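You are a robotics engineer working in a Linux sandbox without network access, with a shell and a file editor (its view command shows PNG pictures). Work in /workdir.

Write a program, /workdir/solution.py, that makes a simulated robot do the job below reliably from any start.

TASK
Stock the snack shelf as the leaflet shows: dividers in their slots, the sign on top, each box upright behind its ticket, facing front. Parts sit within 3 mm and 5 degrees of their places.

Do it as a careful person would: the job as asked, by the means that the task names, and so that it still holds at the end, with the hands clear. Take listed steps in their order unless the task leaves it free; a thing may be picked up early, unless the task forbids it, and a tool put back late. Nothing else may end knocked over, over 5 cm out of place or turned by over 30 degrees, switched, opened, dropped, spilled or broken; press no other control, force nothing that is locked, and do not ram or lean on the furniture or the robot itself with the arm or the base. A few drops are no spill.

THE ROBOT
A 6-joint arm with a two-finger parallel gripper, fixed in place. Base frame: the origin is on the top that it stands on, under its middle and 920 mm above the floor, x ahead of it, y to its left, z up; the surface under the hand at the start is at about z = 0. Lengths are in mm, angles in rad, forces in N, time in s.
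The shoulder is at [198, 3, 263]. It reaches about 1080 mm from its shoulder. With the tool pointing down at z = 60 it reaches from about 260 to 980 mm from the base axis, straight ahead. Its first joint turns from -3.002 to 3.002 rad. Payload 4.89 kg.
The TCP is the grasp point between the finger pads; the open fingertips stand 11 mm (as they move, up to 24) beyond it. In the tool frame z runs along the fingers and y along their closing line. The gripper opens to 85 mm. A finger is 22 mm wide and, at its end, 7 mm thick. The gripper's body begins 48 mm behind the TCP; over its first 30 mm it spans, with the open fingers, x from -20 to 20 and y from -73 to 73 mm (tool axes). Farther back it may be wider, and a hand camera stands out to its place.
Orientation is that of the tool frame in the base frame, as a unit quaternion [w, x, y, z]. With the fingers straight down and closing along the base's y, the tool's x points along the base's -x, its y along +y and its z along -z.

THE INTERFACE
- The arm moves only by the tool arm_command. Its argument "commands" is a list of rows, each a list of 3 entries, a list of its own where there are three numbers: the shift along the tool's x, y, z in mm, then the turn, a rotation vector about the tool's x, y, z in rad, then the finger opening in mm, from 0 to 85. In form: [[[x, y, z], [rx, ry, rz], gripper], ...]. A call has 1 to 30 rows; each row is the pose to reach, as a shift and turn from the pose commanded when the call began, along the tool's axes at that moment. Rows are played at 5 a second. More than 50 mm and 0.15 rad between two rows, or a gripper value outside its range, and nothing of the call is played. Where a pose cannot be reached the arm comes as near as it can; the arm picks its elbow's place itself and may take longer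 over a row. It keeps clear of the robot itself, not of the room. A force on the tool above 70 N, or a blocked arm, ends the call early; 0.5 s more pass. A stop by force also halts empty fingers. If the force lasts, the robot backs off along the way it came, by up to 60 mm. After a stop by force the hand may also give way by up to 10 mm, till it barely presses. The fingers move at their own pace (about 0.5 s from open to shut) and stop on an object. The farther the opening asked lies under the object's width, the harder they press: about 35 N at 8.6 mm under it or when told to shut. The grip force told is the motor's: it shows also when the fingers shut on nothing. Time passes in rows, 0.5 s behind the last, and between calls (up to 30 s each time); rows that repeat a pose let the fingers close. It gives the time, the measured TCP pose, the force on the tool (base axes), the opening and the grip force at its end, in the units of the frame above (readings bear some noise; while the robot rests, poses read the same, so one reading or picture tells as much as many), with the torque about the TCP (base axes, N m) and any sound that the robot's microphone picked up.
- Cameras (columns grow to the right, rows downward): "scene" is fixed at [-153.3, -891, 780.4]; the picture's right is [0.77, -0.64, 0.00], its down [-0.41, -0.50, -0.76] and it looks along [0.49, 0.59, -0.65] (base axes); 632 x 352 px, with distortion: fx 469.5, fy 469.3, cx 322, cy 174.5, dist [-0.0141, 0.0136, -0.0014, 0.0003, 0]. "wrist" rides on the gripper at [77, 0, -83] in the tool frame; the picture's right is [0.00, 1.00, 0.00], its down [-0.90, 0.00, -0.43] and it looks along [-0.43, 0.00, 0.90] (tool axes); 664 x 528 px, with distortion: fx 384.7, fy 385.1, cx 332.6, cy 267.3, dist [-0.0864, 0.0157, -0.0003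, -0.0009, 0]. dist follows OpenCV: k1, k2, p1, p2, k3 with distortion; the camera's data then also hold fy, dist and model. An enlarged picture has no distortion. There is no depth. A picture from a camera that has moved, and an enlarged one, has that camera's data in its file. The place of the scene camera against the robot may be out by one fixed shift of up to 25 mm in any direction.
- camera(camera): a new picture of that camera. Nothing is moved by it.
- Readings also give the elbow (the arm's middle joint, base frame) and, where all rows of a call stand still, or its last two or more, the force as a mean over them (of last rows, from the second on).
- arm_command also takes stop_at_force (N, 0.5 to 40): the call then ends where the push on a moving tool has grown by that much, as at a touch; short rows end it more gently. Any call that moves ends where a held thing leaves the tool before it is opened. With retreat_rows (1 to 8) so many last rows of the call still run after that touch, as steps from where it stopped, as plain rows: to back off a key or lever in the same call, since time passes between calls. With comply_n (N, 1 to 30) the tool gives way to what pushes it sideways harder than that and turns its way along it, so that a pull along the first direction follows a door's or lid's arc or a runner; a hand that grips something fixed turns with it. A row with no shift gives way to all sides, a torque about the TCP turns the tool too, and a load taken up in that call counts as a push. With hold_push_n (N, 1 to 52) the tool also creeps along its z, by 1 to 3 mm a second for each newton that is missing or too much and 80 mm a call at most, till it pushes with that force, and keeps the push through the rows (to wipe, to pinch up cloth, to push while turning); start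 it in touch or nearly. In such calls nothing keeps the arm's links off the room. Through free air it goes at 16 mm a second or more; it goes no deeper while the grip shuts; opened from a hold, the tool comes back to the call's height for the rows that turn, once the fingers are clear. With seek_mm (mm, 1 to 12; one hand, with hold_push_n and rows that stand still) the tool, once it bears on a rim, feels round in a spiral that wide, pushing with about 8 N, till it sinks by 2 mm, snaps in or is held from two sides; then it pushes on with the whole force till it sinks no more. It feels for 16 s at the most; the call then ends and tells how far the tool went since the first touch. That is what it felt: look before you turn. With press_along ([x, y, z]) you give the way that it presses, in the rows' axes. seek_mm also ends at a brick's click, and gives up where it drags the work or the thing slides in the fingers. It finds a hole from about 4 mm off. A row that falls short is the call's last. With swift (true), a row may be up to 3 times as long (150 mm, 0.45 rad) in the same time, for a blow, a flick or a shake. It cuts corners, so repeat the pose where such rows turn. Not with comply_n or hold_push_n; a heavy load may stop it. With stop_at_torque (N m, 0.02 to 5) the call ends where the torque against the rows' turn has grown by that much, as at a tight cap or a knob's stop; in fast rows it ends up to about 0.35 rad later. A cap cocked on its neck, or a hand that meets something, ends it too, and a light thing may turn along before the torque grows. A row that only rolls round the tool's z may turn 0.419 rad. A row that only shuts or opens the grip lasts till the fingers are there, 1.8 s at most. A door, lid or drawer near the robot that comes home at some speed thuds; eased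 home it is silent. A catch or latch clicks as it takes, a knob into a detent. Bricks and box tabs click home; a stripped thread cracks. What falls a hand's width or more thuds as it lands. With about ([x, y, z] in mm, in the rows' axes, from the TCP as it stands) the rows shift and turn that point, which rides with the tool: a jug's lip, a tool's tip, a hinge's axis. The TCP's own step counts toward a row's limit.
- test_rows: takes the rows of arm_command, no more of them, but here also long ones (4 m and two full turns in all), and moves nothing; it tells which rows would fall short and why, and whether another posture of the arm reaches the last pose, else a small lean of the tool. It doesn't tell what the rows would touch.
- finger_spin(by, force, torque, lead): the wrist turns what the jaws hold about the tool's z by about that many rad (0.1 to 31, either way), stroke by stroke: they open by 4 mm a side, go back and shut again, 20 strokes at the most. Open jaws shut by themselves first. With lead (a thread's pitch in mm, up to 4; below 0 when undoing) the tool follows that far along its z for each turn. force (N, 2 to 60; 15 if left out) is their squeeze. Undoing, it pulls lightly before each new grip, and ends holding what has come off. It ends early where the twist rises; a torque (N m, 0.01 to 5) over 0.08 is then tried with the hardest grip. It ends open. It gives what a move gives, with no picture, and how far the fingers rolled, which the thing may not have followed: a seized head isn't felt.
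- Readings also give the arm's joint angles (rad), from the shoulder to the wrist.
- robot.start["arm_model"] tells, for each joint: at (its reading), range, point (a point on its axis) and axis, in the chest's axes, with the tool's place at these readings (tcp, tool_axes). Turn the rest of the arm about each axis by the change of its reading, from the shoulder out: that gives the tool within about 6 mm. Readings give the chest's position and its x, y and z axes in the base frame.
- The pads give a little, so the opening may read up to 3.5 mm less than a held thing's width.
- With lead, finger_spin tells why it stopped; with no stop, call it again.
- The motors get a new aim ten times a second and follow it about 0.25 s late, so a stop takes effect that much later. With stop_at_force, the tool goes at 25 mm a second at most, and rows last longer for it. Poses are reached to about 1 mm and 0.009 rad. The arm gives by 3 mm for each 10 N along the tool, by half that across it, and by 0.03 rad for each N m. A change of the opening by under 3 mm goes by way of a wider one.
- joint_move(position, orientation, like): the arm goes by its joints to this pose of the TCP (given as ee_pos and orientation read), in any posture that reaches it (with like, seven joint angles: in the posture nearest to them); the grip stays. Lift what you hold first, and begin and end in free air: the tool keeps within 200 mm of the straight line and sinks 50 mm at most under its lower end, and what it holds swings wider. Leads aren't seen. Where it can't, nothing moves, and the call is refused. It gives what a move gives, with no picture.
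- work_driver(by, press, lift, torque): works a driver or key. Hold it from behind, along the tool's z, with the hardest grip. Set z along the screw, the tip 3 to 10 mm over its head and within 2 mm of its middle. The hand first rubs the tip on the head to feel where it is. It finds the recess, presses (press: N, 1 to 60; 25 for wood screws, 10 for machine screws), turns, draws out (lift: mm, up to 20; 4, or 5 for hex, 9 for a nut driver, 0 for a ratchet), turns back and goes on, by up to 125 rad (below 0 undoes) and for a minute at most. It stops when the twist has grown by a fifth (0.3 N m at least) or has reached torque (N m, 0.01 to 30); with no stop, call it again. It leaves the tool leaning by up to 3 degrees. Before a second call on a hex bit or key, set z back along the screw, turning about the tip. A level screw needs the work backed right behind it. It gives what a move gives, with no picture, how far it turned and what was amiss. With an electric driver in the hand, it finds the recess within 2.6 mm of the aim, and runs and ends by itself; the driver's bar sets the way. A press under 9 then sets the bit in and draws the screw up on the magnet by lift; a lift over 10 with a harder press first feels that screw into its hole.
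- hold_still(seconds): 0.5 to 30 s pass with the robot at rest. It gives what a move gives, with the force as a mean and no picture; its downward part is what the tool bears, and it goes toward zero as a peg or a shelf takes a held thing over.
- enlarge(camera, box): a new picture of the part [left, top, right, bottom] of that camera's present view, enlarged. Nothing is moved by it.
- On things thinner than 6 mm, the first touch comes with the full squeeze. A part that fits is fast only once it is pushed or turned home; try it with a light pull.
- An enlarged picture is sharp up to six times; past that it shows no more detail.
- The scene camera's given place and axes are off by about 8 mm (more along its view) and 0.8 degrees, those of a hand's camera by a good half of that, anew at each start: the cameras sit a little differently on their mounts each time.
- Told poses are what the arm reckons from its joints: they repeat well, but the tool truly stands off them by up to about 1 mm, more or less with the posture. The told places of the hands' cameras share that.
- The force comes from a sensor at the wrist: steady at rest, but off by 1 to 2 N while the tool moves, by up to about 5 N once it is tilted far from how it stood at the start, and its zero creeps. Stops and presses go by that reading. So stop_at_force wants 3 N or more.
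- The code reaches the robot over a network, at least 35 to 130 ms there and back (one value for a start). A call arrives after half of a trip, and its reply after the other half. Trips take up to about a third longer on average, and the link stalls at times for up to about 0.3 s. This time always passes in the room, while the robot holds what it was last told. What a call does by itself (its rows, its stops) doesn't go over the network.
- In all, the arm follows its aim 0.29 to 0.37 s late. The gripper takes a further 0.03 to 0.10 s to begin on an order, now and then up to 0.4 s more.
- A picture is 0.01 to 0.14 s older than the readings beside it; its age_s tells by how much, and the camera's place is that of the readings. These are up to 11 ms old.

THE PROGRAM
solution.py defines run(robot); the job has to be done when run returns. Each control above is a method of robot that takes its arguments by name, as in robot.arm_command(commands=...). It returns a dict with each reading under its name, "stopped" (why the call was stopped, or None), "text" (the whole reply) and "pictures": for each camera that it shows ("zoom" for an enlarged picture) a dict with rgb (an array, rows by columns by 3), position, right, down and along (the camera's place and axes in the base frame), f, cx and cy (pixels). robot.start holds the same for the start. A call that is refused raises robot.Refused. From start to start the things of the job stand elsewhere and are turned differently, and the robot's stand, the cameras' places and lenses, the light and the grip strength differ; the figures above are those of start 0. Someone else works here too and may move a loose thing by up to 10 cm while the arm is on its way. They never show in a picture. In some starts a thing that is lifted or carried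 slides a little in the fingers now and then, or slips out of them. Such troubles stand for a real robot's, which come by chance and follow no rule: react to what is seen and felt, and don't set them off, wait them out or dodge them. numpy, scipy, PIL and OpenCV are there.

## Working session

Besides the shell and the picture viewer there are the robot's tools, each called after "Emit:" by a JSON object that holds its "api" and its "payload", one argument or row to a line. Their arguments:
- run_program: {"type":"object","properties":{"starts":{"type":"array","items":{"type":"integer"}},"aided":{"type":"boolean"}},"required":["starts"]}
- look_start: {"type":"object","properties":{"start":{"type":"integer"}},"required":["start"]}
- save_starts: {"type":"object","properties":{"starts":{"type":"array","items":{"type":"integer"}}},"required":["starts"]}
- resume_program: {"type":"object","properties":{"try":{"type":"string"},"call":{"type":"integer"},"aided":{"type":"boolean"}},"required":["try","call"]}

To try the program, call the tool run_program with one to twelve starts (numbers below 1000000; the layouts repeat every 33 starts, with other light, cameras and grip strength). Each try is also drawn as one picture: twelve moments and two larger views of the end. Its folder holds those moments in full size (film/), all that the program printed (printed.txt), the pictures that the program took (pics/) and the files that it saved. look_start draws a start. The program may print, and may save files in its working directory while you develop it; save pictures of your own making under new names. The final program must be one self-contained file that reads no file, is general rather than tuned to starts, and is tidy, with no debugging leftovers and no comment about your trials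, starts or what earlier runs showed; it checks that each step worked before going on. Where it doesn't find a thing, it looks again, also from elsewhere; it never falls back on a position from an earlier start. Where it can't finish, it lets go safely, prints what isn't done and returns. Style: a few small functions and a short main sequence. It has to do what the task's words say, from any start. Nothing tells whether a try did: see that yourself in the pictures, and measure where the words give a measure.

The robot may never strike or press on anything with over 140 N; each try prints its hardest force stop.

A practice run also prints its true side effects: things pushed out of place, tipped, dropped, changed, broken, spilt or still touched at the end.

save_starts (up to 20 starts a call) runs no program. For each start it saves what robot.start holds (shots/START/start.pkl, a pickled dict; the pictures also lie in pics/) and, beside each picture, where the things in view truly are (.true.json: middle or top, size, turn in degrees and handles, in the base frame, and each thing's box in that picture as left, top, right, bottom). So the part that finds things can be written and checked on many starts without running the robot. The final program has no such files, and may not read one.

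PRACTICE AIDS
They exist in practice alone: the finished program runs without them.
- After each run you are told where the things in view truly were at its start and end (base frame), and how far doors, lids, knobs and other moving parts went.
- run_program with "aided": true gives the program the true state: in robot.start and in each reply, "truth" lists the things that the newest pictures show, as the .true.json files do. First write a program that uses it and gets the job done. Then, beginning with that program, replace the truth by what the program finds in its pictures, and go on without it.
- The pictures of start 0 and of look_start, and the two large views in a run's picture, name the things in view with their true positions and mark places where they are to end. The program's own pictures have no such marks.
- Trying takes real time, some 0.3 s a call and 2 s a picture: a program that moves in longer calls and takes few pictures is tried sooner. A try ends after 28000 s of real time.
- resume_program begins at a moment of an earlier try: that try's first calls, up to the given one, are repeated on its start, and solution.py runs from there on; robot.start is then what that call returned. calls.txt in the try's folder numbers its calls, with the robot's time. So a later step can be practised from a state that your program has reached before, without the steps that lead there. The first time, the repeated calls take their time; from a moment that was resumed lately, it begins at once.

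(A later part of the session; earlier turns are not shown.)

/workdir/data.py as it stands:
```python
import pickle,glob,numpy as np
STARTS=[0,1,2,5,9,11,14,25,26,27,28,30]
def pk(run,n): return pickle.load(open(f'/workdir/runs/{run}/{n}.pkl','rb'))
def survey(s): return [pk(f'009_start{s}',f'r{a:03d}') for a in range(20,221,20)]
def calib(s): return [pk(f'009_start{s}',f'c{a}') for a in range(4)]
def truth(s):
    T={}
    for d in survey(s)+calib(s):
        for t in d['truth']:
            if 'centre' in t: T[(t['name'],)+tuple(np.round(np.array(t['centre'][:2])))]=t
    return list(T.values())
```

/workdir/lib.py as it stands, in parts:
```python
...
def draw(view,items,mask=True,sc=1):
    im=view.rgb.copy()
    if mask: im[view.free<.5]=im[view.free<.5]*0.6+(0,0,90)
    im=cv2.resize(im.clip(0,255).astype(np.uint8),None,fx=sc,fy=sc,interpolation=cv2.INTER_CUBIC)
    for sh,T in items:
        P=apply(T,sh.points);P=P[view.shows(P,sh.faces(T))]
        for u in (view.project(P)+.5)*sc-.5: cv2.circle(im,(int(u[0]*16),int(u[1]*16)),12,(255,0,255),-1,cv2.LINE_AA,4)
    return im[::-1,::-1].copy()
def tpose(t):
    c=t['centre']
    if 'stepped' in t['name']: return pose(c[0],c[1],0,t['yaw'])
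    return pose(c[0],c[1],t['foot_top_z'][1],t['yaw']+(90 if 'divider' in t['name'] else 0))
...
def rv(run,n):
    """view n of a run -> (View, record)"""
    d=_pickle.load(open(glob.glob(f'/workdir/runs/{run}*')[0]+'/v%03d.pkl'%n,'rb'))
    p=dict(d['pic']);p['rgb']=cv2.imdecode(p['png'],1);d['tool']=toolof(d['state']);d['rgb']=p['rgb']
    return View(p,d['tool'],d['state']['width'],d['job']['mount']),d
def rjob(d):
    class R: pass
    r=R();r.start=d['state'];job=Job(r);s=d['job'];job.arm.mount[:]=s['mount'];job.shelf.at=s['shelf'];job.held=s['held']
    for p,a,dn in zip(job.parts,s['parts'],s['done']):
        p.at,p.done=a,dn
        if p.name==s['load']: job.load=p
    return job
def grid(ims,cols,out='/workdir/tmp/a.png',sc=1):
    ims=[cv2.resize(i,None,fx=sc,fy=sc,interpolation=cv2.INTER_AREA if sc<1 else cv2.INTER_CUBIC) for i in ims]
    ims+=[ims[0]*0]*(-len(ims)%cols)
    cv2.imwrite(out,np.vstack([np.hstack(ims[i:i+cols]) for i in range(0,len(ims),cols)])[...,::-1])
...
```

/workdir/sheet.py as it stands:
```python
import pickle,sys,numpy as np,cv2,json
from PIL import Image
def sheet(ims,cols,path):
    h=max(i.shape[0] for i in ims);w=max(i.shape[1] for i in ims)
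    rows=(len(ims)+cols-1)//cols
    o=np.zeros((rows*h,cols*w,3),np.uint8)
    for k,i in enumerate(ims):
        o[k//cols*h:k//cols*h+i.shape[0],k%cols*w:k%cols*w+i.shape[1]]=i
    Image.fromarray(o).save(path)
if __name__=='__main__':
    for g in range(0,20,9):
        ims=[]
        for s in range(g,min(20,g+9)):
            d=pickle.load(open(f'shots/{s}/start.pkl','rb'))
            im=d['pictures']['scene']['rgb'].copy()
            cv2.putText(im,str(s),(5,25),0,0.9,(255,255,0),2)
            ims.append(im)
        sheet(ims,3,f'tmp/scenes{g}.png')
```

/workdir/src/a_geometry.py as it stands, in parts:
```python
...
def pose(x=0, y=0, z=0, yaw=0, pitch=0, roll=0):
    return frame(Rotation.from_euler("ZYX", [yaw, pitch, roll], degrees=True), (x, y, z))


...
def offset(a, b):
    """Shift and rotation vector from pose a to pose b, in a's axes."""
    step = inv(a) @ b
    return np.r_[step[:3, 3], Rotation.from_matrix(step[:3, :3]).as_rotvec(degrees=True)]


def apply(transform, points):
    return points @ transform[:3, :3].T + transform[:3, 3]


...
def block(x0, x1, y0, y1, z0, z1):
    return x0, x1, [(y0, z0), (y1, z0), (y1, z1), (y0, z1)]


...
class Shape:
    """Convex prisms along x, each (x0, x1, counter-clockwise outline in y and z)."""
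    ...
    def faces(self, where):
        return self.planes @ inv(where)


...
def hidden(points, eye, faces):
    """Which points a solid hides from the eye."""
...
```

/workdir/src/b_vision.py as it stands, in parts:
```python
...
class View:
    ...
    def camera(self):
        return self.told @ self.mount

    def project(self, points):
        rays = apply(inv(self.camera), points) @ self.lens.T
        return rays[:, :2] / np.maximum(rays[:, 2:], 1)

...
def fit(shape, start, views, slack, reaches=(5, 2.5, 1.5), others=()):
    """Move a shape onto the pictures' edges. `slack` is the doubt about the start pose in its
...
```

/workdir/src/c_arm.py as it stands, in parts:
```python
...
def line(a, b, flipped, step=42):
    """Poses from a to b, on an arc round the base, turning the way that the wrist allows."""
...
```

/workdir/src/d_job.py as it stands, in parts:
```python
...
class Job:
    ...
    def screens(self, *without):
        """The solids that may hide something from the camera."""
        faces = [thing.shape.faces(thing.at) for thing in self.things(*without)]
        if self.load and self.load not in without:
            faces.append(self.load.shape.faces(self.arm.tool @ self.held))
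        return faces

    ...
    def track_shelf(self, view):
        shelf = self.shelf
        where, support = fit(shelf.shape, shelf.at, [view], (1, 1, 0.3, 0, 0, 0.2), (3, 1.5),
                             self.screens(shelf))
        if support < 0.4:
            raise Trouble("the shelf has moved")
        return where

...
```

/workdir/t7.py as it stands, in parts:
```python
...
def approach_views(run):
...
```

View /workdir/tmp/a.png

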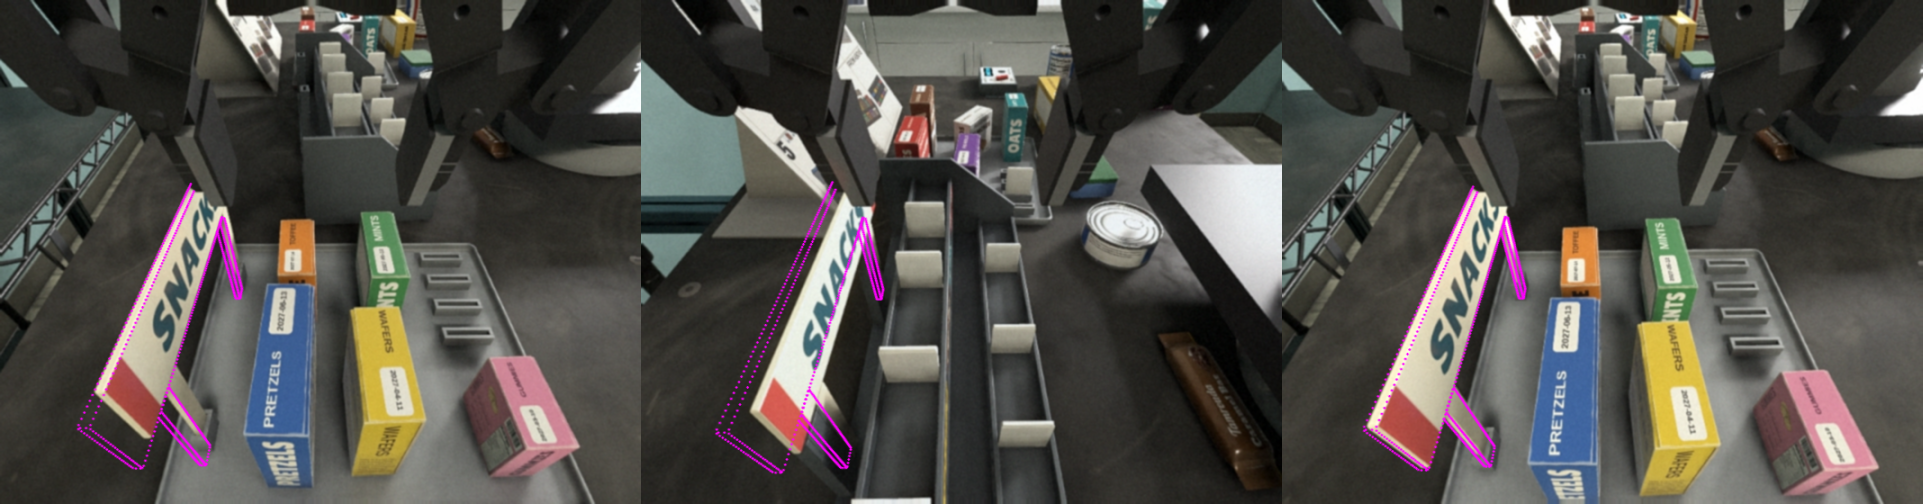

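```bash
cd /workdir && cat > tmp/x.py <<'E'
import sys;sys.path.insert(0,'/workdir')
from lib import *
from t7 import approach_views
import re
for run in ('014_start5','014_start4'):
  for name,n,kind in approach_views(run):
    if 'divider' in name or name in('sign',''): continue
    v,d=rv(run,n);j=rjob(d);p=[p for p in j.parts if p.name==name][0]
    tr=[t for t in d['truth'] if name[:3] in t['name'] and 'yaw' in t]
    if kind=='verify' and tr:
        S=j.track_shelf(v);t=tr[0];c=apply(inv(S),np.array(t['centre']))-apply(p.place,np.array([0,0,-p.size[2]/2]))
        print(run,name,n,'final',c,t['tilt'],t['size'] if 'size' in t else '')
    if kind=='check_hold':
        w,_,h=p.size;side=np.sign(p.shape.corners[1][:,0].mean()) if len(p.shape.corners)>1 else 0
        sh=Shape([block(-w/2,w/2,-12.4,15,-h,0)]+([block(*sorted((.088*w*side,.459*w*side)),-3.5,9.9,-.5,0)] if side else []))
        v.free[:]=1
        T0=d['tool']@j.held
        T,sup=fit(sh,T0,[v],(2,2,3,.1,2,.1),(4,2.5,1.5))
        print('     hold',name,n,'w',d['state']['width'],offset(T0,T),'%.2f'%sup,(np.array(tr[0]['centre'])-apply(T,np.array([0,0,-h/2])))@T[:3,:3] if tr else '',tr[0].get('size') if tr else '')
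E
python3 tmp/x.py
```

```text
     hold pretzels 79 w 26.3 [ 0.48 -0.72 -1.99  0.   -0.61  0.01] 0.83 [-3.2   1.54  2.03] [88.0, 30.0, 100.0]
     hold pretzels 80 w 26.3 [ 1.06 -0.59  4.45  0.02  2.65  0.01] 0.81 [-3.43  1.96  1.56] [88.0, 30.0, 100.0]
     hold pretzels 81 w 26.3 [ 0.81 -1.22 -1.54  0.    3.78  0.01] 0.81 [-3.77  1.63  1.67] [88.0, 30.0, 100.0]
     hold pretzels 82 w 26.3 [ 0.63 -1.54 -2.1  -0.    3.5   0.01] 0.76 [-3.58  1.18  1.71] [88.0, 30.0, 100.0]
     hold pretzels 85 w 26.3 [-1.2  -0.28 -0.71  0.02 -0.85 -0.  ] 0.82 [-2.47  1.07  0.65] [88.0, 30.0, 100.0]
     hold pretzels 86 w 26.3 [ 0.02 -1.08  4.47 -0.01  2.05  0.03] 0.72 [-3.66  0.93  4.38] [88.0, 30.0, 100.0]
     hold pretzels 87 w 26.3 [ 0.12 -1.    5.84 -0.01  2.98  0.03] 0.78 [-3.63  0.87  2.06] [88.0, 30.0, 100.0]
     hold pretzels 88 w 26.3 [-0.43 -1.12  3.83 -0.01  2.47  0.02] 0.73 [-4.48  1.58  3.18] [88.0, 30.0, 100.0]
     hold wafers 91 w 24.4 [ 0.1   1.16  0.35 -0.04 -0.11  0.02] 0.72 [-0.06 -0.7  -0.63] [66.0, 30.0, 96.0]
014_start5 wafers 92 final [ 0.17  1.51 -0.44] 0 [66.0, 30.0, 96.0]
     hold cocoa 95 w 26.9 [ 0.02 -0.54 -1.39 -0.01  0.72  0.02] 0.83 [-1.17  0.78  0.71] [72.0, 30.0, 104.0]
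     hold cocoa 96 w 26.9 [ 0.83 -1.03  1.22  0.01  2.5   0.01] 0.84 [-3.64  0.6   1.81] [72.0, 30.0, 104.0]
     hold cocoa 97 w 26.9 [ 0.09 -1.62  2.36  0.01  3.81  0.01] 0.84 [-3.12  0.99  1.92] [72.0, 30.0, 104.0]
     hold cocoa 98 w 26.9 [ 0.15 -1.43  2.13 -0.01  3.89  0.01] 0.82 [-3.33  0.38  2.18] [72.0, 30.0, 104.0]
     hold cocoa 102 w 26.9 [-0.17 -0.7  -0.59 -0.04  0.77  0.03] 0.86 [-1.17  1.01  1.61] [72.0, 30.0, 104.0]
     hold cocoa 103 w 26.9 [ 0.39 -0.72  1.41 -0.01  3.75  0.01] 0.84 [-3.26  0.39  1.8 ] [72.0, 30.0, 104.0]
     hold cocoa 104 w 26.9 [ 0.29 -0.99  2.14 -0.01  3.8   0.01] 0.83 [-3.74  0.47  1.74] [72.0, 30.0, 104.0]
     hold cocoa 105 w 26.9 [ 0.84 -0.99  1.72 -0.01  3.98  0.01] 0.84 [-3.79  1.36  1.9 ] [72.0, 30.0, 104.0]
     hold oats 108 w 27.2 [ 1.03 -0.69 -1.77 -0.04  0.24  0.02] 0.84 [-0.97  1.25  0.97] [54.0, 30.0, 92.0]
014_start5 oats 109 final [-0.85  3.5  -0.47] 0 [54.0, 30.0, 92.0]
     hold cheese bites 112 w 29.7 [-1.32 -0.71  1.55 -0.02  0.79  0.01] 0.82  
     hold gummies 116 w 23.2 [ 0.36  1.35  0.22 -0.01 -0.04  0.  ] 0.63 [-0.75 -0.41 -0.51] [54.0, 30.0, 60.0]
014_start5 gummies 117 final [-0.96  0.48 -0.5 ] 0 [54.0, 30.0, 60.0]
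     hold mints 120 w 26.0 [ 1.42  0.   -0.95 -0.    0.22  0.  ] 0.68 [-3.43  1.07  0.93] [78.0, 30.0, 70.0]
014_start5 mints 121 final [-1.83  0.11 -0.3 ] 0 [78.0, 30.0, 70.0]
     hold toffee 124 w 27.2 [-0.46 -0.53 -0.69 -0.02  0.79  0.01] 0.85 [-0.74  0.99  0.27] [66.0, 30.0, 66.0]
014_start5 toffee 125 final [-2.15 -1.19 -0.75] 0 [66.0, 30.0, 66.0]
     hold fig rolls 129 w 23.2 [ 1.36  1.2   0.19 -0.01 -0.02 -0.01] 0.67 [ 0.62 -1.03 -1.02] [88.0, 30.0, 74.0]
     hold fig rolls 130 w 23.2 [ 0.05 -0.78 -1.52  0.   -0.26  0.  ] 0.44 [6.61 0.14 4.94] [88.0, 30.0, 74.0]
     hold fig rolls 131 w 23.2 [-0.12 -0.5  -1.71 -0.   -1.29  0.01] 0.46 [6.86 0.13 8.45] [88.0, 30.0, 74.0]
014_start5 fig rolls 132 final [ 6.14 -0.95 17.31] 33 [88.0, 30.0, 74.0]
     hold almonds 135 w 26.0 [ 0.55 -0.54 -1.35 -0.01 -1.02  0.  ] 0.85 [-2.44  0.63  1.66] [72.0, 30.0, 68.0]
     hold almonds 136 w 26.0 [ 1.91 -0.48  1.33 -0.01  3.81 -0.  ] 0.82 [-2.67  0.77  1.85] [72.0, 30.0, 68.0]
     hold almonds 137 w 26.0 [-0.97 -0.7   2.23 -0.    2.87 -0.01] 0.63 [-1.15  0.57  2.6 ] [72.0, 30.0, 68.0]
     hold almonds 138 w 26.0 [-1.35 -1.    2.64 -0.    2.22  0.  ] 0.54 [-1.08  0.6   3.  ] [72.0, 30.0, 68.0]
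     hold almonds 142 w 26.0 [-2.18 -1.33 -2.59 -0.01  1.53 -0.02] 0.77 [4.39 1.86 1.75] [72.0, 30.0, 68.0]
014_start5 almonds 143 final [ 0.96  1.25 -0.65] 0 [72.0, 30.0, 68.0]
     hold pretzels 52 w 28.1 [-0.08 -0.32 -0.41 -0.04  0.4   0.04] 0.86 [-0.1   0.12  0.42] [88.0, 30.0, 100.0]
     hold pretzels 53 w 28.1 [ 0.05 -0.69  5.35 -0.03  2.94  0.03] 0.87 [-0.84  0.48  0.63] [88.0, 30.0, 100.0]
     hold pretzels 54 w 28.1 [-0.28 -1.13  3.19 -0.04  3.27  0.04] 0.86 [-1.04  0.26 -0.01] [88.0, 30.0, 100.0]
     hold pretzels 55 w 28.1 [-0.51 -0.73  3.43 -0.03  4.58  0.03] 0.85 [-0.79  0.25  0.05] [88.0, 30.0, 100.0]
     hold pretzels 59 w 28.1 [-0.64 -0.46  0.07 -0.03  0.79  0.04] 0.87 [-0.59  0.05  0.21] [88.0, 30.0, 100.0]
     hold pretzels 60 w 28.1 [-0.97 -1.05  5.49 -0.04  2.09  0.04] 0.87 [-0.62  0.3   0.31] [88.0, 30.0, 100.0]
     hold pretzels 61 w 28.1 [-0.11 -0.43  5.96 -0.03  3.88  0.03] 0.84 [-0.94  0.55  0.01] [88.0, 30.0, 100.0]
     hold pretzels 62 w 28.1 [-1.08 -1.31 -0.33 -0.02  2.87  0.03] 0.86 [-0.59  0.52 -0.2 ] [88.0, 30.0, 100.0]
     hold wafers 65 w 25.7 [ 2.8  -0.68 -2.33 -0.01 -1.23  0.01] 0.77 [-3.24  0.41  2.26] [66.0, 30.0, 96.0]
     hold wafers 66 w 25.7 [ 1.17 -0.05 -1.32  0.01  0.47  0.  ] 0.79 [-2.88  0.29  2.55] [66.0, 30.0, 96.0]
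     hold wafers 67 w 25.7 [ 1.95 -0.06  0.6  -0.01  4.67  0.01] 0.74 [-3.56  0.33  2.89] [66.0, 30.0, 96.0]
     hold wafers 68 w 25.7 [ 0.76 -0.1  -1.27 -0.01  3.35  0.01] 0.64 [-4.54  0.85  3.43] [66.0, 30.0, 96.0]
     hold wafers 72 w 25.2 [ 3.72 -0.53 -2.37  0.03 -1.27 -0.01] 0.71 [-4.47  1.27  3.07] [66.0, 30.0, 96.0]
014_start4 wafers 73 final [0.2  2.82 0.34] 0 [66.0, 30.0, 96.0]
     hold cocoa 76 w 27.5 [ 0.61 -0.44 -0.7  -0.02  0.42  0.01] 0.86 [ 0.16  0.28 -0.  ] [72.0, 30.0, 104.0]
     hold cocoa 77 w 27.5 [-0.11 -1.    0.72 -0.02  1.88  0.01] 0.79 [-1.54  0.37  0.75] [72.0, 30.0, 104.0]
     hold cocoa 78 w 28.1 [ 0.79 -0.58  2.7  -0.04  4.64  0.01] 0.77 [-1.99 -0.08  1.06] [72.0, 30.0, 104.0]
     hold cocoa 79 w 28.1 [ 1.18 -0.48  1.83 -0.01  3.98  0.01] 0.71 [-3.28 -0.56 -0.13] [72.0, 30.0, 104.0]
     hold cocoa 83 w 28.1 [-0.39 -0.49 -1.22 -0.03  0.26  0.  ] 0.86 [-0.11 -0.02  0.56] [72.0, 30.0, 104.0]
     hold cocoa 84 w 28.1 [-0.54 -0.48 -4.7  -0.01  1.3   0.01] 0.79 [-2.23 -0.2   1.57] [72.0, 30.0, 104.0]
     hold cocoa 85 w 28.1 [-0.98 -1.4   2.56 -0.02  3.58  0.01] 0.81 [-1.66  0.27  1.51] [72.0, 30.0, 104.0]
     hold cocoa 86 w 28.1 [-0.68 -1.44  2.82 -0.02  3.62  0.01] 0.81 [-2.14  0.3   1.65] [72.0, 30.0, 104.0]
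     hold oats 89 w 28.1 [-0.75 -0.02 -0.97 -0.    0.05 -0.  ] 0.78  
     hold cheese bites 93 w 29.6 [-0.86 -0.26  1.18 -0.02  0.97  0.01] 0.80  
     hold gummies 97 w 23.1 [ 0.76  1.87 -0.86 -0.01  0.25  0.  ] 0.60 [-0.06 -1.85 -0.23] [54.0, 30.0, 60.0]
014_start4 gummies 98 final [-0.44 -0.04  0.27] 0 [54.0, 30.0, 60.0]
     hold mints 101 w 27.5 [ 0.41 -0.27 -0.63 -0.01 -0.51  0.  ] 0.82 [-0.85  0.55  0.36] [78.0, 30.0, 70.0]
014_start4 mints 102 final [-0.57 -0.83  0.29] 0 [78.0, 30.0, 70.0]
     hold toffee 105 w 27.2 [ 0.88 -0.5  -8.   -0.02  0.66  0.01] 0.83 [0.09 0.62 0.3 ] [66.0, 30.0, 66.0]
014_start4 toffee 106 final [-0.85 -1.76  0.37] 0 [66.0, 30.0, 66.0]
     hold fig rolls 109 w 23.1 [ 0.14  1.87 -0.39 -0.01  0.15  0.01] 0.66 [-0.45 -1.71 -0.34] [88.0, 30.0, 74.0]
```

```bash
cd /workdir && sed -n '/^== oats/,/^== cheese/p' runs/014_start5/log.txt | cut -c1-170; sed -n '/^== toffee/,/^== fig/p' runs/014_start4/log.txt | cut -c1-170 | tail -22
```

```text
== oats (275.1 -422.5 96.2 | -90.7) real 1170 cpu 76
  plan flip False lean 9 pick [0.  0.  2.7 0.  0.  0. ] at (275.1 -422.5 96.2 | -90.7)
   #469 arm_c n=5 t=728 [275.4, -422.3, 168.7] F [0.3, 0.8, 0.1] w 60.5 0.1  
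        err [0.3 0.2 0.2] [ 2. -2. -3.] dz
   #470 view 106
      TRUTH cocoa box [383.0, -17.0, 251.0] -88.0 -> [419.0, -397.0, 56.0] -91.0 0
     fit sightings [-0.8  0.3  0.  -0.  -0.  -0.7] support 0.84 (275.4 -423.2 96.2 | -89.8)
     fit sightings [ 0.9 -0.3 -0.   0.   0.  -0.6] support 0.74 (275.4 -423.1 96.2 | 90.3)
     fit sightings [ 0.8 -0.8  0.   0.   0.  -7.9] support 0.29 (264.1 -420.4 96.2 | 64.8)
     fit sightings [ 3.3  0.4 -0.  -0.  -0.  -2.7] support 0.20 (262.5 -424.2 96.2 | -109.9)
   #471 arm_c n=2 t=730 [274.7, -423.2, 168.5] F [0.1, 0.9, 0.0] w 44.5 0.1  
        err [-0.7 -0.  -0.2] [-1.  2.  2.] dz
   #472 arm_c n=4 t=731 [275.9, -423.7, 138.5] F [-0.2, 1.1, 0.5] w 44.5 0.0  
        err [ 0.5 -0.5  0. ] [-1. -4.  2.] dz
   #473 arm_c n=11 t=734 [275.3, -423.3, 93.6] F [-0.3, 0.6, 0.5] w 44.5 0.0  
        err [-0.1 -0.1  0.1] [ 1.  4. -3.] dz
   #474 arm_c n=3 t=736 [275.3, -423.4, 94.1] F [-0.3, 1.2, 3.3] w 26.9 23.4  
        err [ 0.  -0.1  0.5] [-2. -0. -0.] dz
   #475 arm_c n=5 t=738 [275.5, -422.9, 118.3] F [0.1, 0.8, -0.5] w 26.9 23.3  
        err [ 0.2  0.5 -0.8] [ 0.  0. -0.] dz
   #476 view 107
      held truth - belief [-0.6  0.6 -1. ] -89.0 0
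      TRUTH oat box [275.0, -423.0, 50.0] -90.0 -> [275.0, -422.0, 74.0] -89.0 0
   #478 arm_c n=14 t=742 [376.7, -94.1, 228.5] F [-0.5, 0.4, -1.2] w 27.2 17.0  
        err [ 0.3  1.  -0.7] [ 2. -1.  2.] dz
   #479 view 108
      held truth - belief [ 0.6  0.1 -0.7] -89.0 9
      TRUTH oat box [275.0, -422.0, 74.0] -89.0 -> [384.0, -94.0, 185.0] -89.0 9
     fit check_hold [ 0.5 -0.7 -0.8 -0.   0.   0. ] support 0.69 (375.7 -94.6 230.2 | -89.5)
     fit track_shelf [-0.1  0.1 -0.   0.   0.  -0. ] support 0.74 (369.2 -12.5 0.6 | -89.4)
   #480 arm_c n=2 t=743 [376.8, -94.3, 228.5] F [-0.3, 0.4, -1.1] w 27.2 16.8  
        err [-0.3  0.2 -0. ] [ 2. -1.  1.] dz
   #481 arm_c n=20 t=747 [377.6, -94.9, 168.8] F [-0.4, 0.6, 1.1] w 27.2 17.0 stopped in row 17: the force on the tool changed by as much as was asked; the commanded pose
   lower True short [ 0.4  0.3 -1.4  0.5  0.1  0.3]
   #482 arm_c n=3 t=749 [377.6, -94.9, 168.7] F [-0.8, 0.4, 0.4] w 40.3 0.1  
        err [ 0.   0.  -0.1] [0. 0. 0.] dz
   #483 arm_c n=5 t=750 [377.5, -95.0, 214.0] F [-0.4, 0.8, -0.7] w 40.3 0.1  
        err [-0.1 -0.1  0.3] [ 0.  0. -0.] dz
   #485 arm_c n=2 t=752 [377.4, -95.0, 242.9] F [-0.5, 0.4, -0.9] w 60.5 0.1  
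        err [0.4 0.4 0.1] [-0. -0.  0.] dz
   #486 view 109
      TRUTH oat box [384.0, -94.0, 185.0] -89.0 -> [394.0, -94.0, 124.0] -89.0 0
     fit verify [-0.9  3.1  0.7 -3.5  0.6 -1.1] support 0.69 (393.5 -94.0 171.3 | -90.4)
== cheese bites (423.5 -302.6 104.2 | -93.0) real 1208 cpu 78
      TRUTH toffee box [397.0, 346.0, 37.0] -78.0 -> [397.0, 346.0, 54.0] -78.0 0
   #533 arm_c n=16 t=895 [286.1, 40.6, 168.6] F [0.3, -1.2, -0.6] w 27.2 17.7  
        err [ 0.8  0.1 -0.8] [ 1.  1. -3.] dz
   #534 view 105
      held truth - belief [ 0.5 -0.6 -7.7] -93.0 3
      TRUTH toffee box [397.0, 346.0, 54.0] -78.0 -> [288.0, 44.0, 137.0] -93.0 3
     fit check_hold [ 0.7 -0.  -9.1  0.  -1.9  0. ] support 0.55 (286.3 43.9 168.5 | -92.7)
     fit track_shelf [-0.  -0.4 -0.   0.  -0.   0.3] support 0.77 (342.1 27.6 -0.2 | -92.7)
   #535 arm_c n=3 t=897 [284.9, 40.5, 168.1] F [-0.2, -1.5, -2.4] w 27.2 17.4  
        err [ 0.5 -0.4 -0.5] [-2.  3.  1.] dz
   #536 arm_c n=24 t=901 [284.0, 40.7, 87.5] F [0.0, -1.2, -0.9] w 27.2 17.7 stopped in row 21: the force on the tool changed by as much as was asked; the commanded pose 
   lower True short [ 0.3 -0.4 -0.9 -0.2 -0.2 -0.1]
   #537 arm_c n=3 t=903 [284.0, 40.7, 87.5] F [0.6, -1.4, -0.4] w 40.5 0.1  
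        err [0. 0. 0.] [0. 0. 0.] dz
   #538 arm_c n=5 t=905 [283.8, 40.5, 132.6] F [-0.1, -1.2, -0.4] w 40.5 0.1  
        err [-0.2 -0.2  0.1] [-0.  0. -0.] dz
   #540 arm_c n=3 t=906 [284.3, 40.3, 153.5] F [0.0, -1.0, -0.4] w 60.4 0.1  
        err [-0.1  0.4  0. ] [-2.  2. -1.] dz
   #541 view 106
      TRUTH toffee box [288.0, 44.0, 137.0] -93.0 -> [286.0, 45.0, 55.0] -93.0 0
     fit verify [-0.2 -1.4 -2.9 -0.1 -0.4 -0. ] support 0.86 (287.1 44.6 84.9 | -93.0)
== fig rolls (361.9 -292.2 78.0 | -91.9) real 1452 cpu 73
```

```bash
cd /workdir && cat > t9.py <<'E'
from lib import *
from t7 import approach_views
def boxshape(p,seam,lab=True,inset=0):
    w,_,h=p.size;side=np.sign(p.shape.corners[1][:,0].mean()) if len(p.shape.corners)>1 else 1
    a=w/2-inset;b=15-inset
    pr=[block(-a,a,-b,b,-h,0)] if not seam else [block(-a,a,-12.4,b,-h,0),block(-a,a,-b,-12.4,-h,0)]
    if lab: pr+=[block(*sorted((.088*w*side,.459*w*side)),-3.5,9.9,-.5,0)]
    return Shape(pr,2.5)
def multi(sh,T,vs,others,xs=(-3,0,3),slack=(3,3,.3,0,0,3),re=(2.5,1.5)):
    return max((fit(sh,T@pose(x),vs,slack,re,others) for x in xs),key=lambda r:r[1])
if __name__=='__main__':
  rng=np.random.default_rng(0);res={}
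  for run in ('014_start5','014_start4'):
    for name,n,kind in approach_views(run):
        if 'divider' in name or name in('sign','') or kind!='sightings': continue
        v,d=rv(run,n);j=rjob(d);p=[p for p in j.parts if p.name==name][0]
        tr=[t for t in d['truth'] if name[:3] in t['name'] and 'yaw' in t]
        if not tr: continue
        T=tpose(tr[0]);row=[]
        for key,sh in (('plain',boxshape(p,0)),('seam',boxshape(p,1)),('seam_in',boxshape(p,1,inset=.4))):
          for mode in ('one','multi'):
            for k in range(4):
                S=T@pose(*rng.uniform(-3,3,2),0,rng.uniform(-2,2))
                w,sup=fit(sh,S,[v],(3,3,.3,0,0,4),others=j.screens(p)) if mode=='one' else multi(sh,S,[v],j.screens(p),re=(4,2.5,1.5))
                e=offset(T,w);sg=np.sign(apply(inv(T),v.camera[:3,3])[0]);res.setdefault((key,mode),[]).append([e[0]*sg,e[1],e[2],e[5],sup])
          row.append(np.array(res[key,'multi'][-4:])[:,0])
        print(run,name,n,*row)
  for k,r in res.items(): r=np.array(r);print(k,r.mean(0),r.std(0),abs(r).max(0))
E
python3 t9.py
```

```text
014_start5 pretzels 77 [-2.33 -2.36 -2.39 -2.34] [-1.05 -1.03 -1.07 -1.09] [-0.75 -0.7  -0.73 -0.63]
014_start5 pretzels 83 [-4.03 -4.25 -1.04 -1.04] [-1.69 -1.68 -1.77 -1.57] [-1.18 -1.24 -1.2  -1.14]
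014_start5 wafers 89 [0.26 0.28 0.28 0.27] [0.57 0.57 0.58 0.55] [0.68 0.76 0.74 0.74]
014_start5 cocoa 93 [-0.99 -0.23 -0.27 -0.83] [0.73 0.74 0.76 0.85] [1.06 1.   1.09 1.09]
014_start5 cocoa 99 [-2.46 -2.53 -2.46 -2.49] [-0.74 -0.71 -0.71 -0.69] [-0.01 -0.01  0.   -0.08]
014_start5 cocoa 100 [-2.4  -2.12 -2.27 -2.42] [-0.76 -0.73 -0.73 -0.75] [-0.14 -0.12 -0.15 -0.15]
014_start5 oats 106 [-0.11 -0.07 -0.1  -0.06] [-0.13 -0.09 -0.11 -0.1 ] [0.13 0.04 0.15 0.05]
014_start5 gummies 114 [-1.42 -1.4  -1.4  -1.42] [-1.36 -1.34 -1.39 -1.36] [-1.   -1.02 -1.03 -1.02]
014_start5 mints 118 [-2.34 -2.46 -2.48 -2.45] [-0.78 -2.4  -0.81 -0.83] [-0.33 -0.4  -0.41 -0.41]
014_start5 toffee 122 [-1.67 -1.64 -1.66 -1.63] [-1.59 -1.57 -1.57 -1.63] [-0.68 -0.64 -0.72 -0.71]
014_start5 fig rolls 126 [-0.37 -0.42 -0.38 -0.39] [-0.37 -0.31 -0.36 -0.36] [-0.63 -0.66 -0.63 -0.66]
014_start5 fig rolls 127 [-1.28 -1.3  -1.27 -1.28] [-0.4  -0.37 -0.39 -0.44] [ 0.02 -0.02  0.09  0.03]
014_start5 almonds 133 [-0.83 -0.81 -0.77 -0.76] [-0.82 -0.79 -0.59 -0.78] [ 2.   -0.12 -0.23 -0.19]
014_start5 almonds 139 [-0.41 -0.37 -0.54 -0.37] [-0.34 -0.33 -0.33 -0.35] [0.18 0.15 0.16 0.16]
014_start5 almonds 140 [-0.83 -0.94 -0.95 -0.95] [-0.76 -0.8  -0.8  -0.84] [-0.13 -0.12 -0.1  -0.1 ]
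014_start4 pretzels 50 [-0.6  -0.57 -0.66 -0.69] [0.46 0.33 0.39 0.3 ] [1.54 1.13 1.3  1.29]
014_start4 pretzels 56 [-0.6  -0.83 -0.63 -0.71] [0.16 0.15 0.13 0.19] [1.34 1.41 1.02 1.39]
014_start4 pretzels 57 [-0.54 -0.55 -0.63 -0.6 ] [0.2  0.21 0.26 0.26] [1.09 0.52 0.95 0.62]
014_start4 wafers 63 [-0.34 -0.39 -0.34 -0.33] [-0.19 -0.38 -0.13  2.5 ] [0.19 0.19 0.19 0.17]
014_start4 wafers 69 [-0.14 -4.48 -0.15 -0.13] [-2.3  -2.23 -2.09 -2.26] [-1.09 -1.06 -1.08 -1.1 ]
014_start4 wafers 70 [-0.35 -0.2  -0.36 -0.21] [-3.22 -3.18 -3.15 -3.2 ] [-1.61 -1.55 -1.6  -1.62]
014_start4 cocoa 74 [0.27 0.25 0.28 0.25] [0.54 0.51 0.44 0.52] [0.97 0.96 0.98 0.83]
014_start4 cocoa 80 [-0.01 -0.01 -0.01 -0.  ] [0.56 0.57 0.58 0.57] [1.06 0.96 1.02 1.03]
014_start4 cocoa 81 [-0.28 -0.3  -0.34 -0.22] [0.57 0.44 0.43 0.49] [0.72 0.77 0.68 0.65]
014_start4 gummies 95 [-0.59 -0.63 -0.65 -0.63] [-0.57 -0.59 -0.62 -0.51] [-0.22 -0.24 -0.23 -0.19]
014_start4 mints 99 [-0.78 -0.68 -0.68 -0.68] [-0.43  0.94  0.9  -0.51] [-0.33 -0.35 -0.26 -0.32]
014_start4 toffee 103 [ 0.01  0.01 -0.02  0.02] [-0.1  -0.04  0.03  0.01] [0.41 0.84 0.52 0.92]
014_start4 fig rolls 107 [0.11 0.1  0.12 0.07] [0.05 0.04 0.08 0.07] [0.66 0.67 0.65 0.65]
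('plain', 'one') [-1.2   0.53 -0.08  0.04  0.76] [1.44 0.8  0.09 1.25 0.14] [7.08 3.63 0.24 8.99 0.9 ]
('plain', 'multi') [-0.87  0.55 -0.08  0.13  0.77] [0.98 0.87 0.1  0.58 0.13] [4.48 3.62 0.26 4.73 0.9 ]
('seam', 'one') [-0.44  0.06  0.03  0.81  0.66] [0.9  0.67 0.08 0.94 0.08] [3.13 1.72 0.16 3.92 0.76]
('seam', 'multi') [-0.45  0.07  0.02  0.73  0.67] [0.98 0.66 0.09 0.93 0.07] [3.22 1.72 0.22 4.68 0.76]
('seam_in', 'one') [0.08 0.15 0.07 0.48 0.68] [0.8  0.74 0.08 1.11 0.1 ] [1.78 1.75 0.17 3.54 0.84]
('seam_in', 'multi') [0.07 0.16 0.06 0.38 0.69] [0.8  0.74 0.08 0.9  0.1 ] [2.   2.1  0.19 2.71 0.85]
```

```bash
cd /workdir && cat > tmp/x.py <<'E'
import sys;sys.path.insert(0,'/workdir')
from lib import *
from t9 import boxshape
ims=[]
for run,n,name in (('014_start5',77,'pretzels'),('014_start5',99,'cocoa'),('014_start5',118,'mints'),('014_start4',70,'wafers')):
    v,d=rv(run,n);j=rjob(d);p=[p for p in j.parts if p.name==name][0]
    T=tpose([t for t in d['truth'] if name[:3] in t['name'] and 'yaw' in t][0])
    sh=boxshape(p,0);sh.points,sh.ways=sh.points[::2],sh.ways[::2]
    im=draw(v,[(sh,T)],False,3);c=apply(T,np.array([[0,0,-15.]]));u=v.project(c)[0];u=(np.array(v.rgb.shape[1::-1])-u)*3
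    x,y=int(u[0]),int(u[1]);ims.append(cv2.copyMakeBorder(im,500,500,500,500,0)[y+50:y+1000,x+300:x+700])
grid(ims,4)
E
python3 tmp/x.py
```

```text
(no output)
```

View /workdir/tmp/a.png

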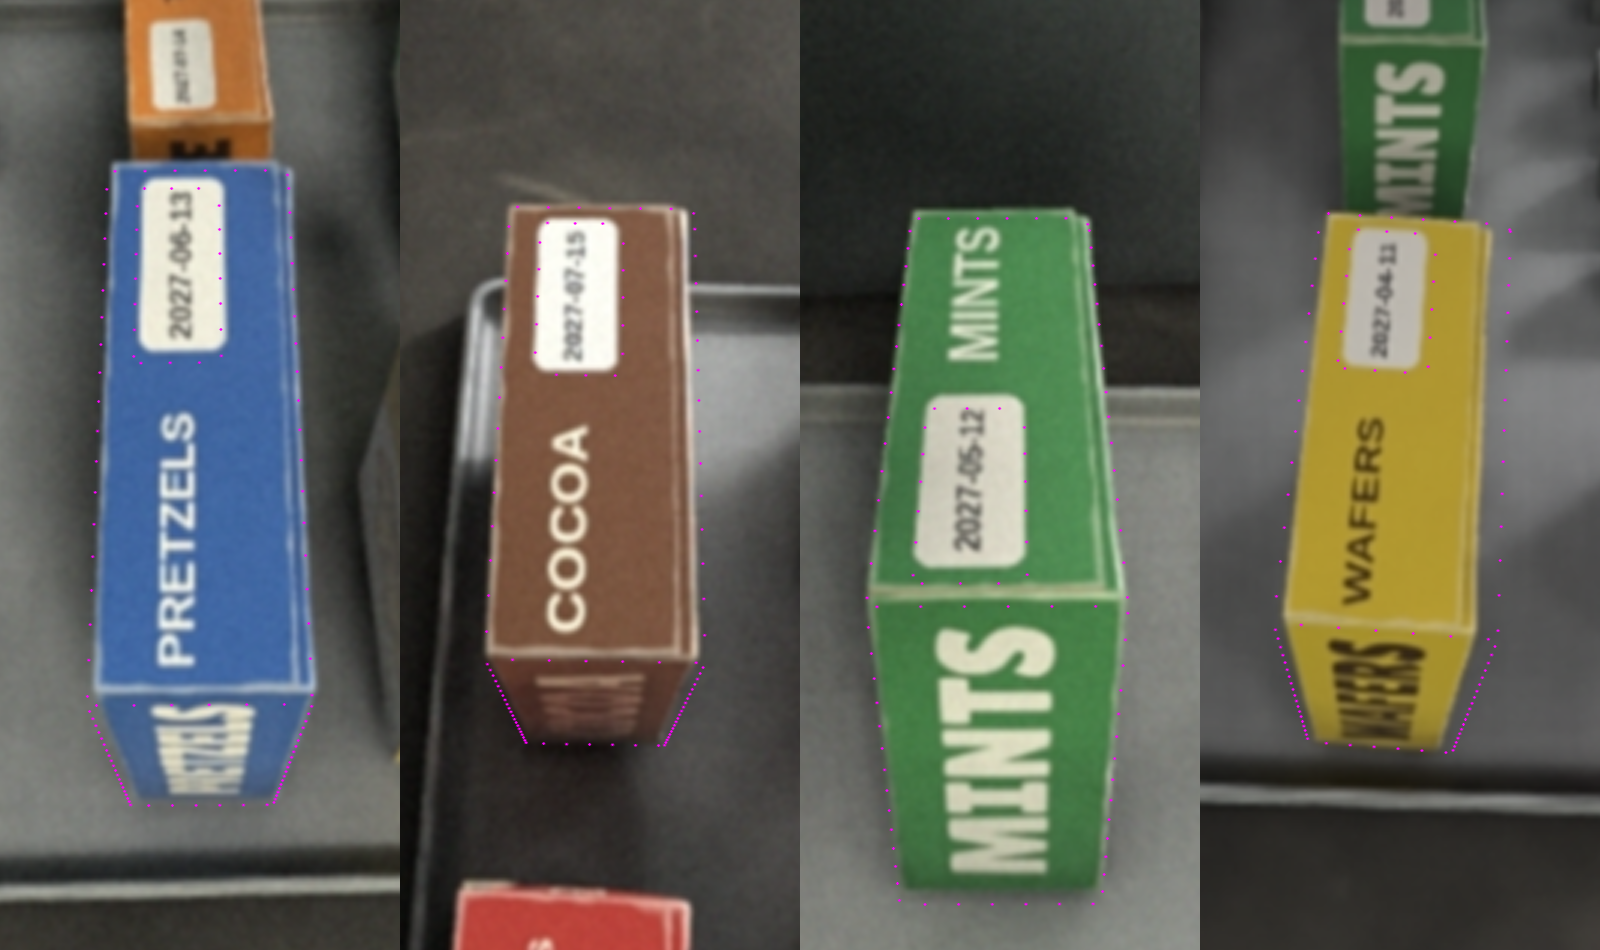

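```bash
cd /workdir && cat > t10.py <<'E'
from lib import *
from t7 import approach_views
def marks(p):
    w,t,h=p.size
    if p.name=='sign': return [(s*100,z,1) for s in(-1,1) for z in(0,-50)]+[(s*76,-145,1) for s in (-1,1)]
    if t<10: return [(s*17,z,1) for s in(-1,1) for z in (0,-52)]
    side=np.sign(p.shape.corners[1][:,0].mean()) if len(p.shape.corners)>1 else 1
    return [(s*w/2,z,t) for s in(-1,1) for z in (0,-h)]+[(f*w*side,0,5) for f in (.088,.459)]
if __name__=='__main__':
  import matplotlib;matplotlib.use('Agg');import matplotlib.pyplot as plt
  ims=[]
  for run in ('014_start5','014_start4'):
    seen=set()
    for name,n,kind in approach_views(run):
        if kind!='check_hold' or 'divider' in name or name=='sign' or name in seen: continue
        seen.add(name)
        v,d=rv(run,n);j=rjob(d);p=j.load;T=d['tool']@j.held;w,t,h=p.size
        tr=[t for t in d['truth'] if name[:3] in t['name'] and 'yaw' in t]
        if tr:
            e=(np.array(tr[0]['centre'])-apply(T,np.array([0,0,-h/2])))@T[:3,:3];T=T@pose(e[0],0,e[2])
        else: continue
        im=cv2.resize(v.rgb.clip(0,255).astype(np.uint8),None,fx=2,fy=2,interpolation=cv2.INTER_CUBIC)
        pts=np.array([(x,0,z) for x,z,_ in marks(p)],float);pts=pts[~hidden(apply(T,pts),v.camera[:3,3],p.shape.faces(T))]
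        for u in (v.project(apply(T,pts))+.5)*2-.5:
            cv2.line(im,(int(u[0])+22,int(u[1])),(int(u[0])+70,int(u[1])),(255,0,255),1)
        im=im[::-1,::-1][:1050,630:740].copy();cv2.putText(im,str(n),(4,18),0,.6,(255,255,0),2);ims.append(im)
  grid(ims,len(ims))
E
python3 t10.py
```

```text
Traceback (most recent call last):
  File "/workdir/t10.py", line 10, in <module>
    import matplotlib;matplotlib.use('Agg');import matplotlib.pyplot as plt
    ^^^^^^^^^^^^^^^^^
ModuleNotFoundError: No module named 'matplotlib'
```

View /workdir/tmp/a.png

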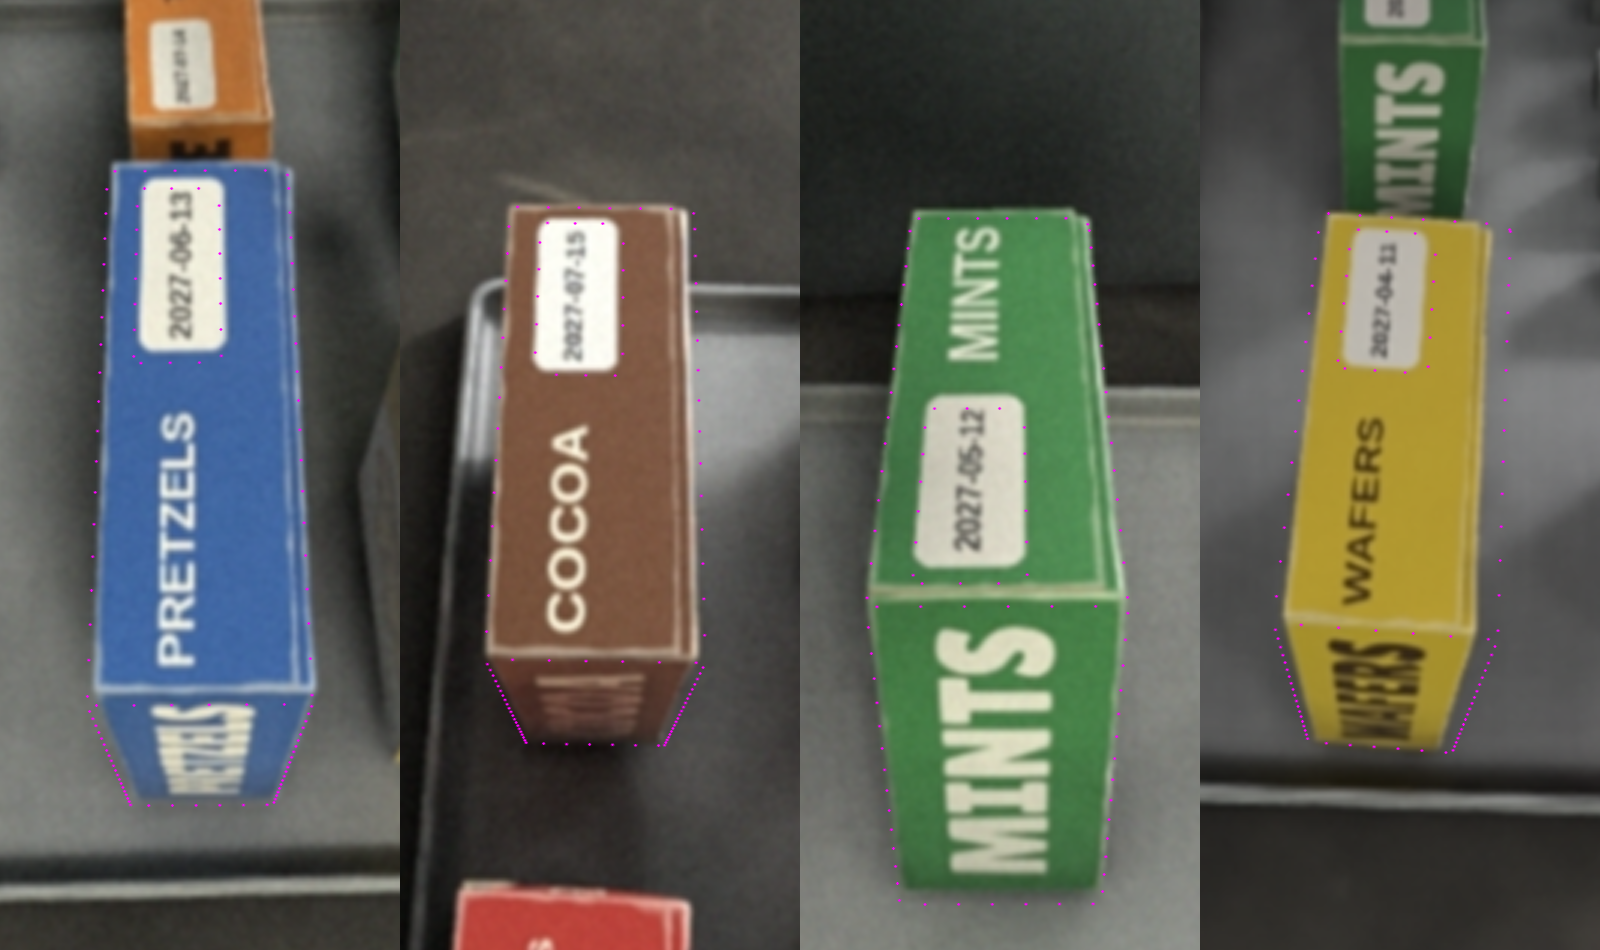

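```bash
cd /workdir && sed -i '/matplotlib/d' t10.py && python3 t10.py && echo ok
```

```text
ok
```

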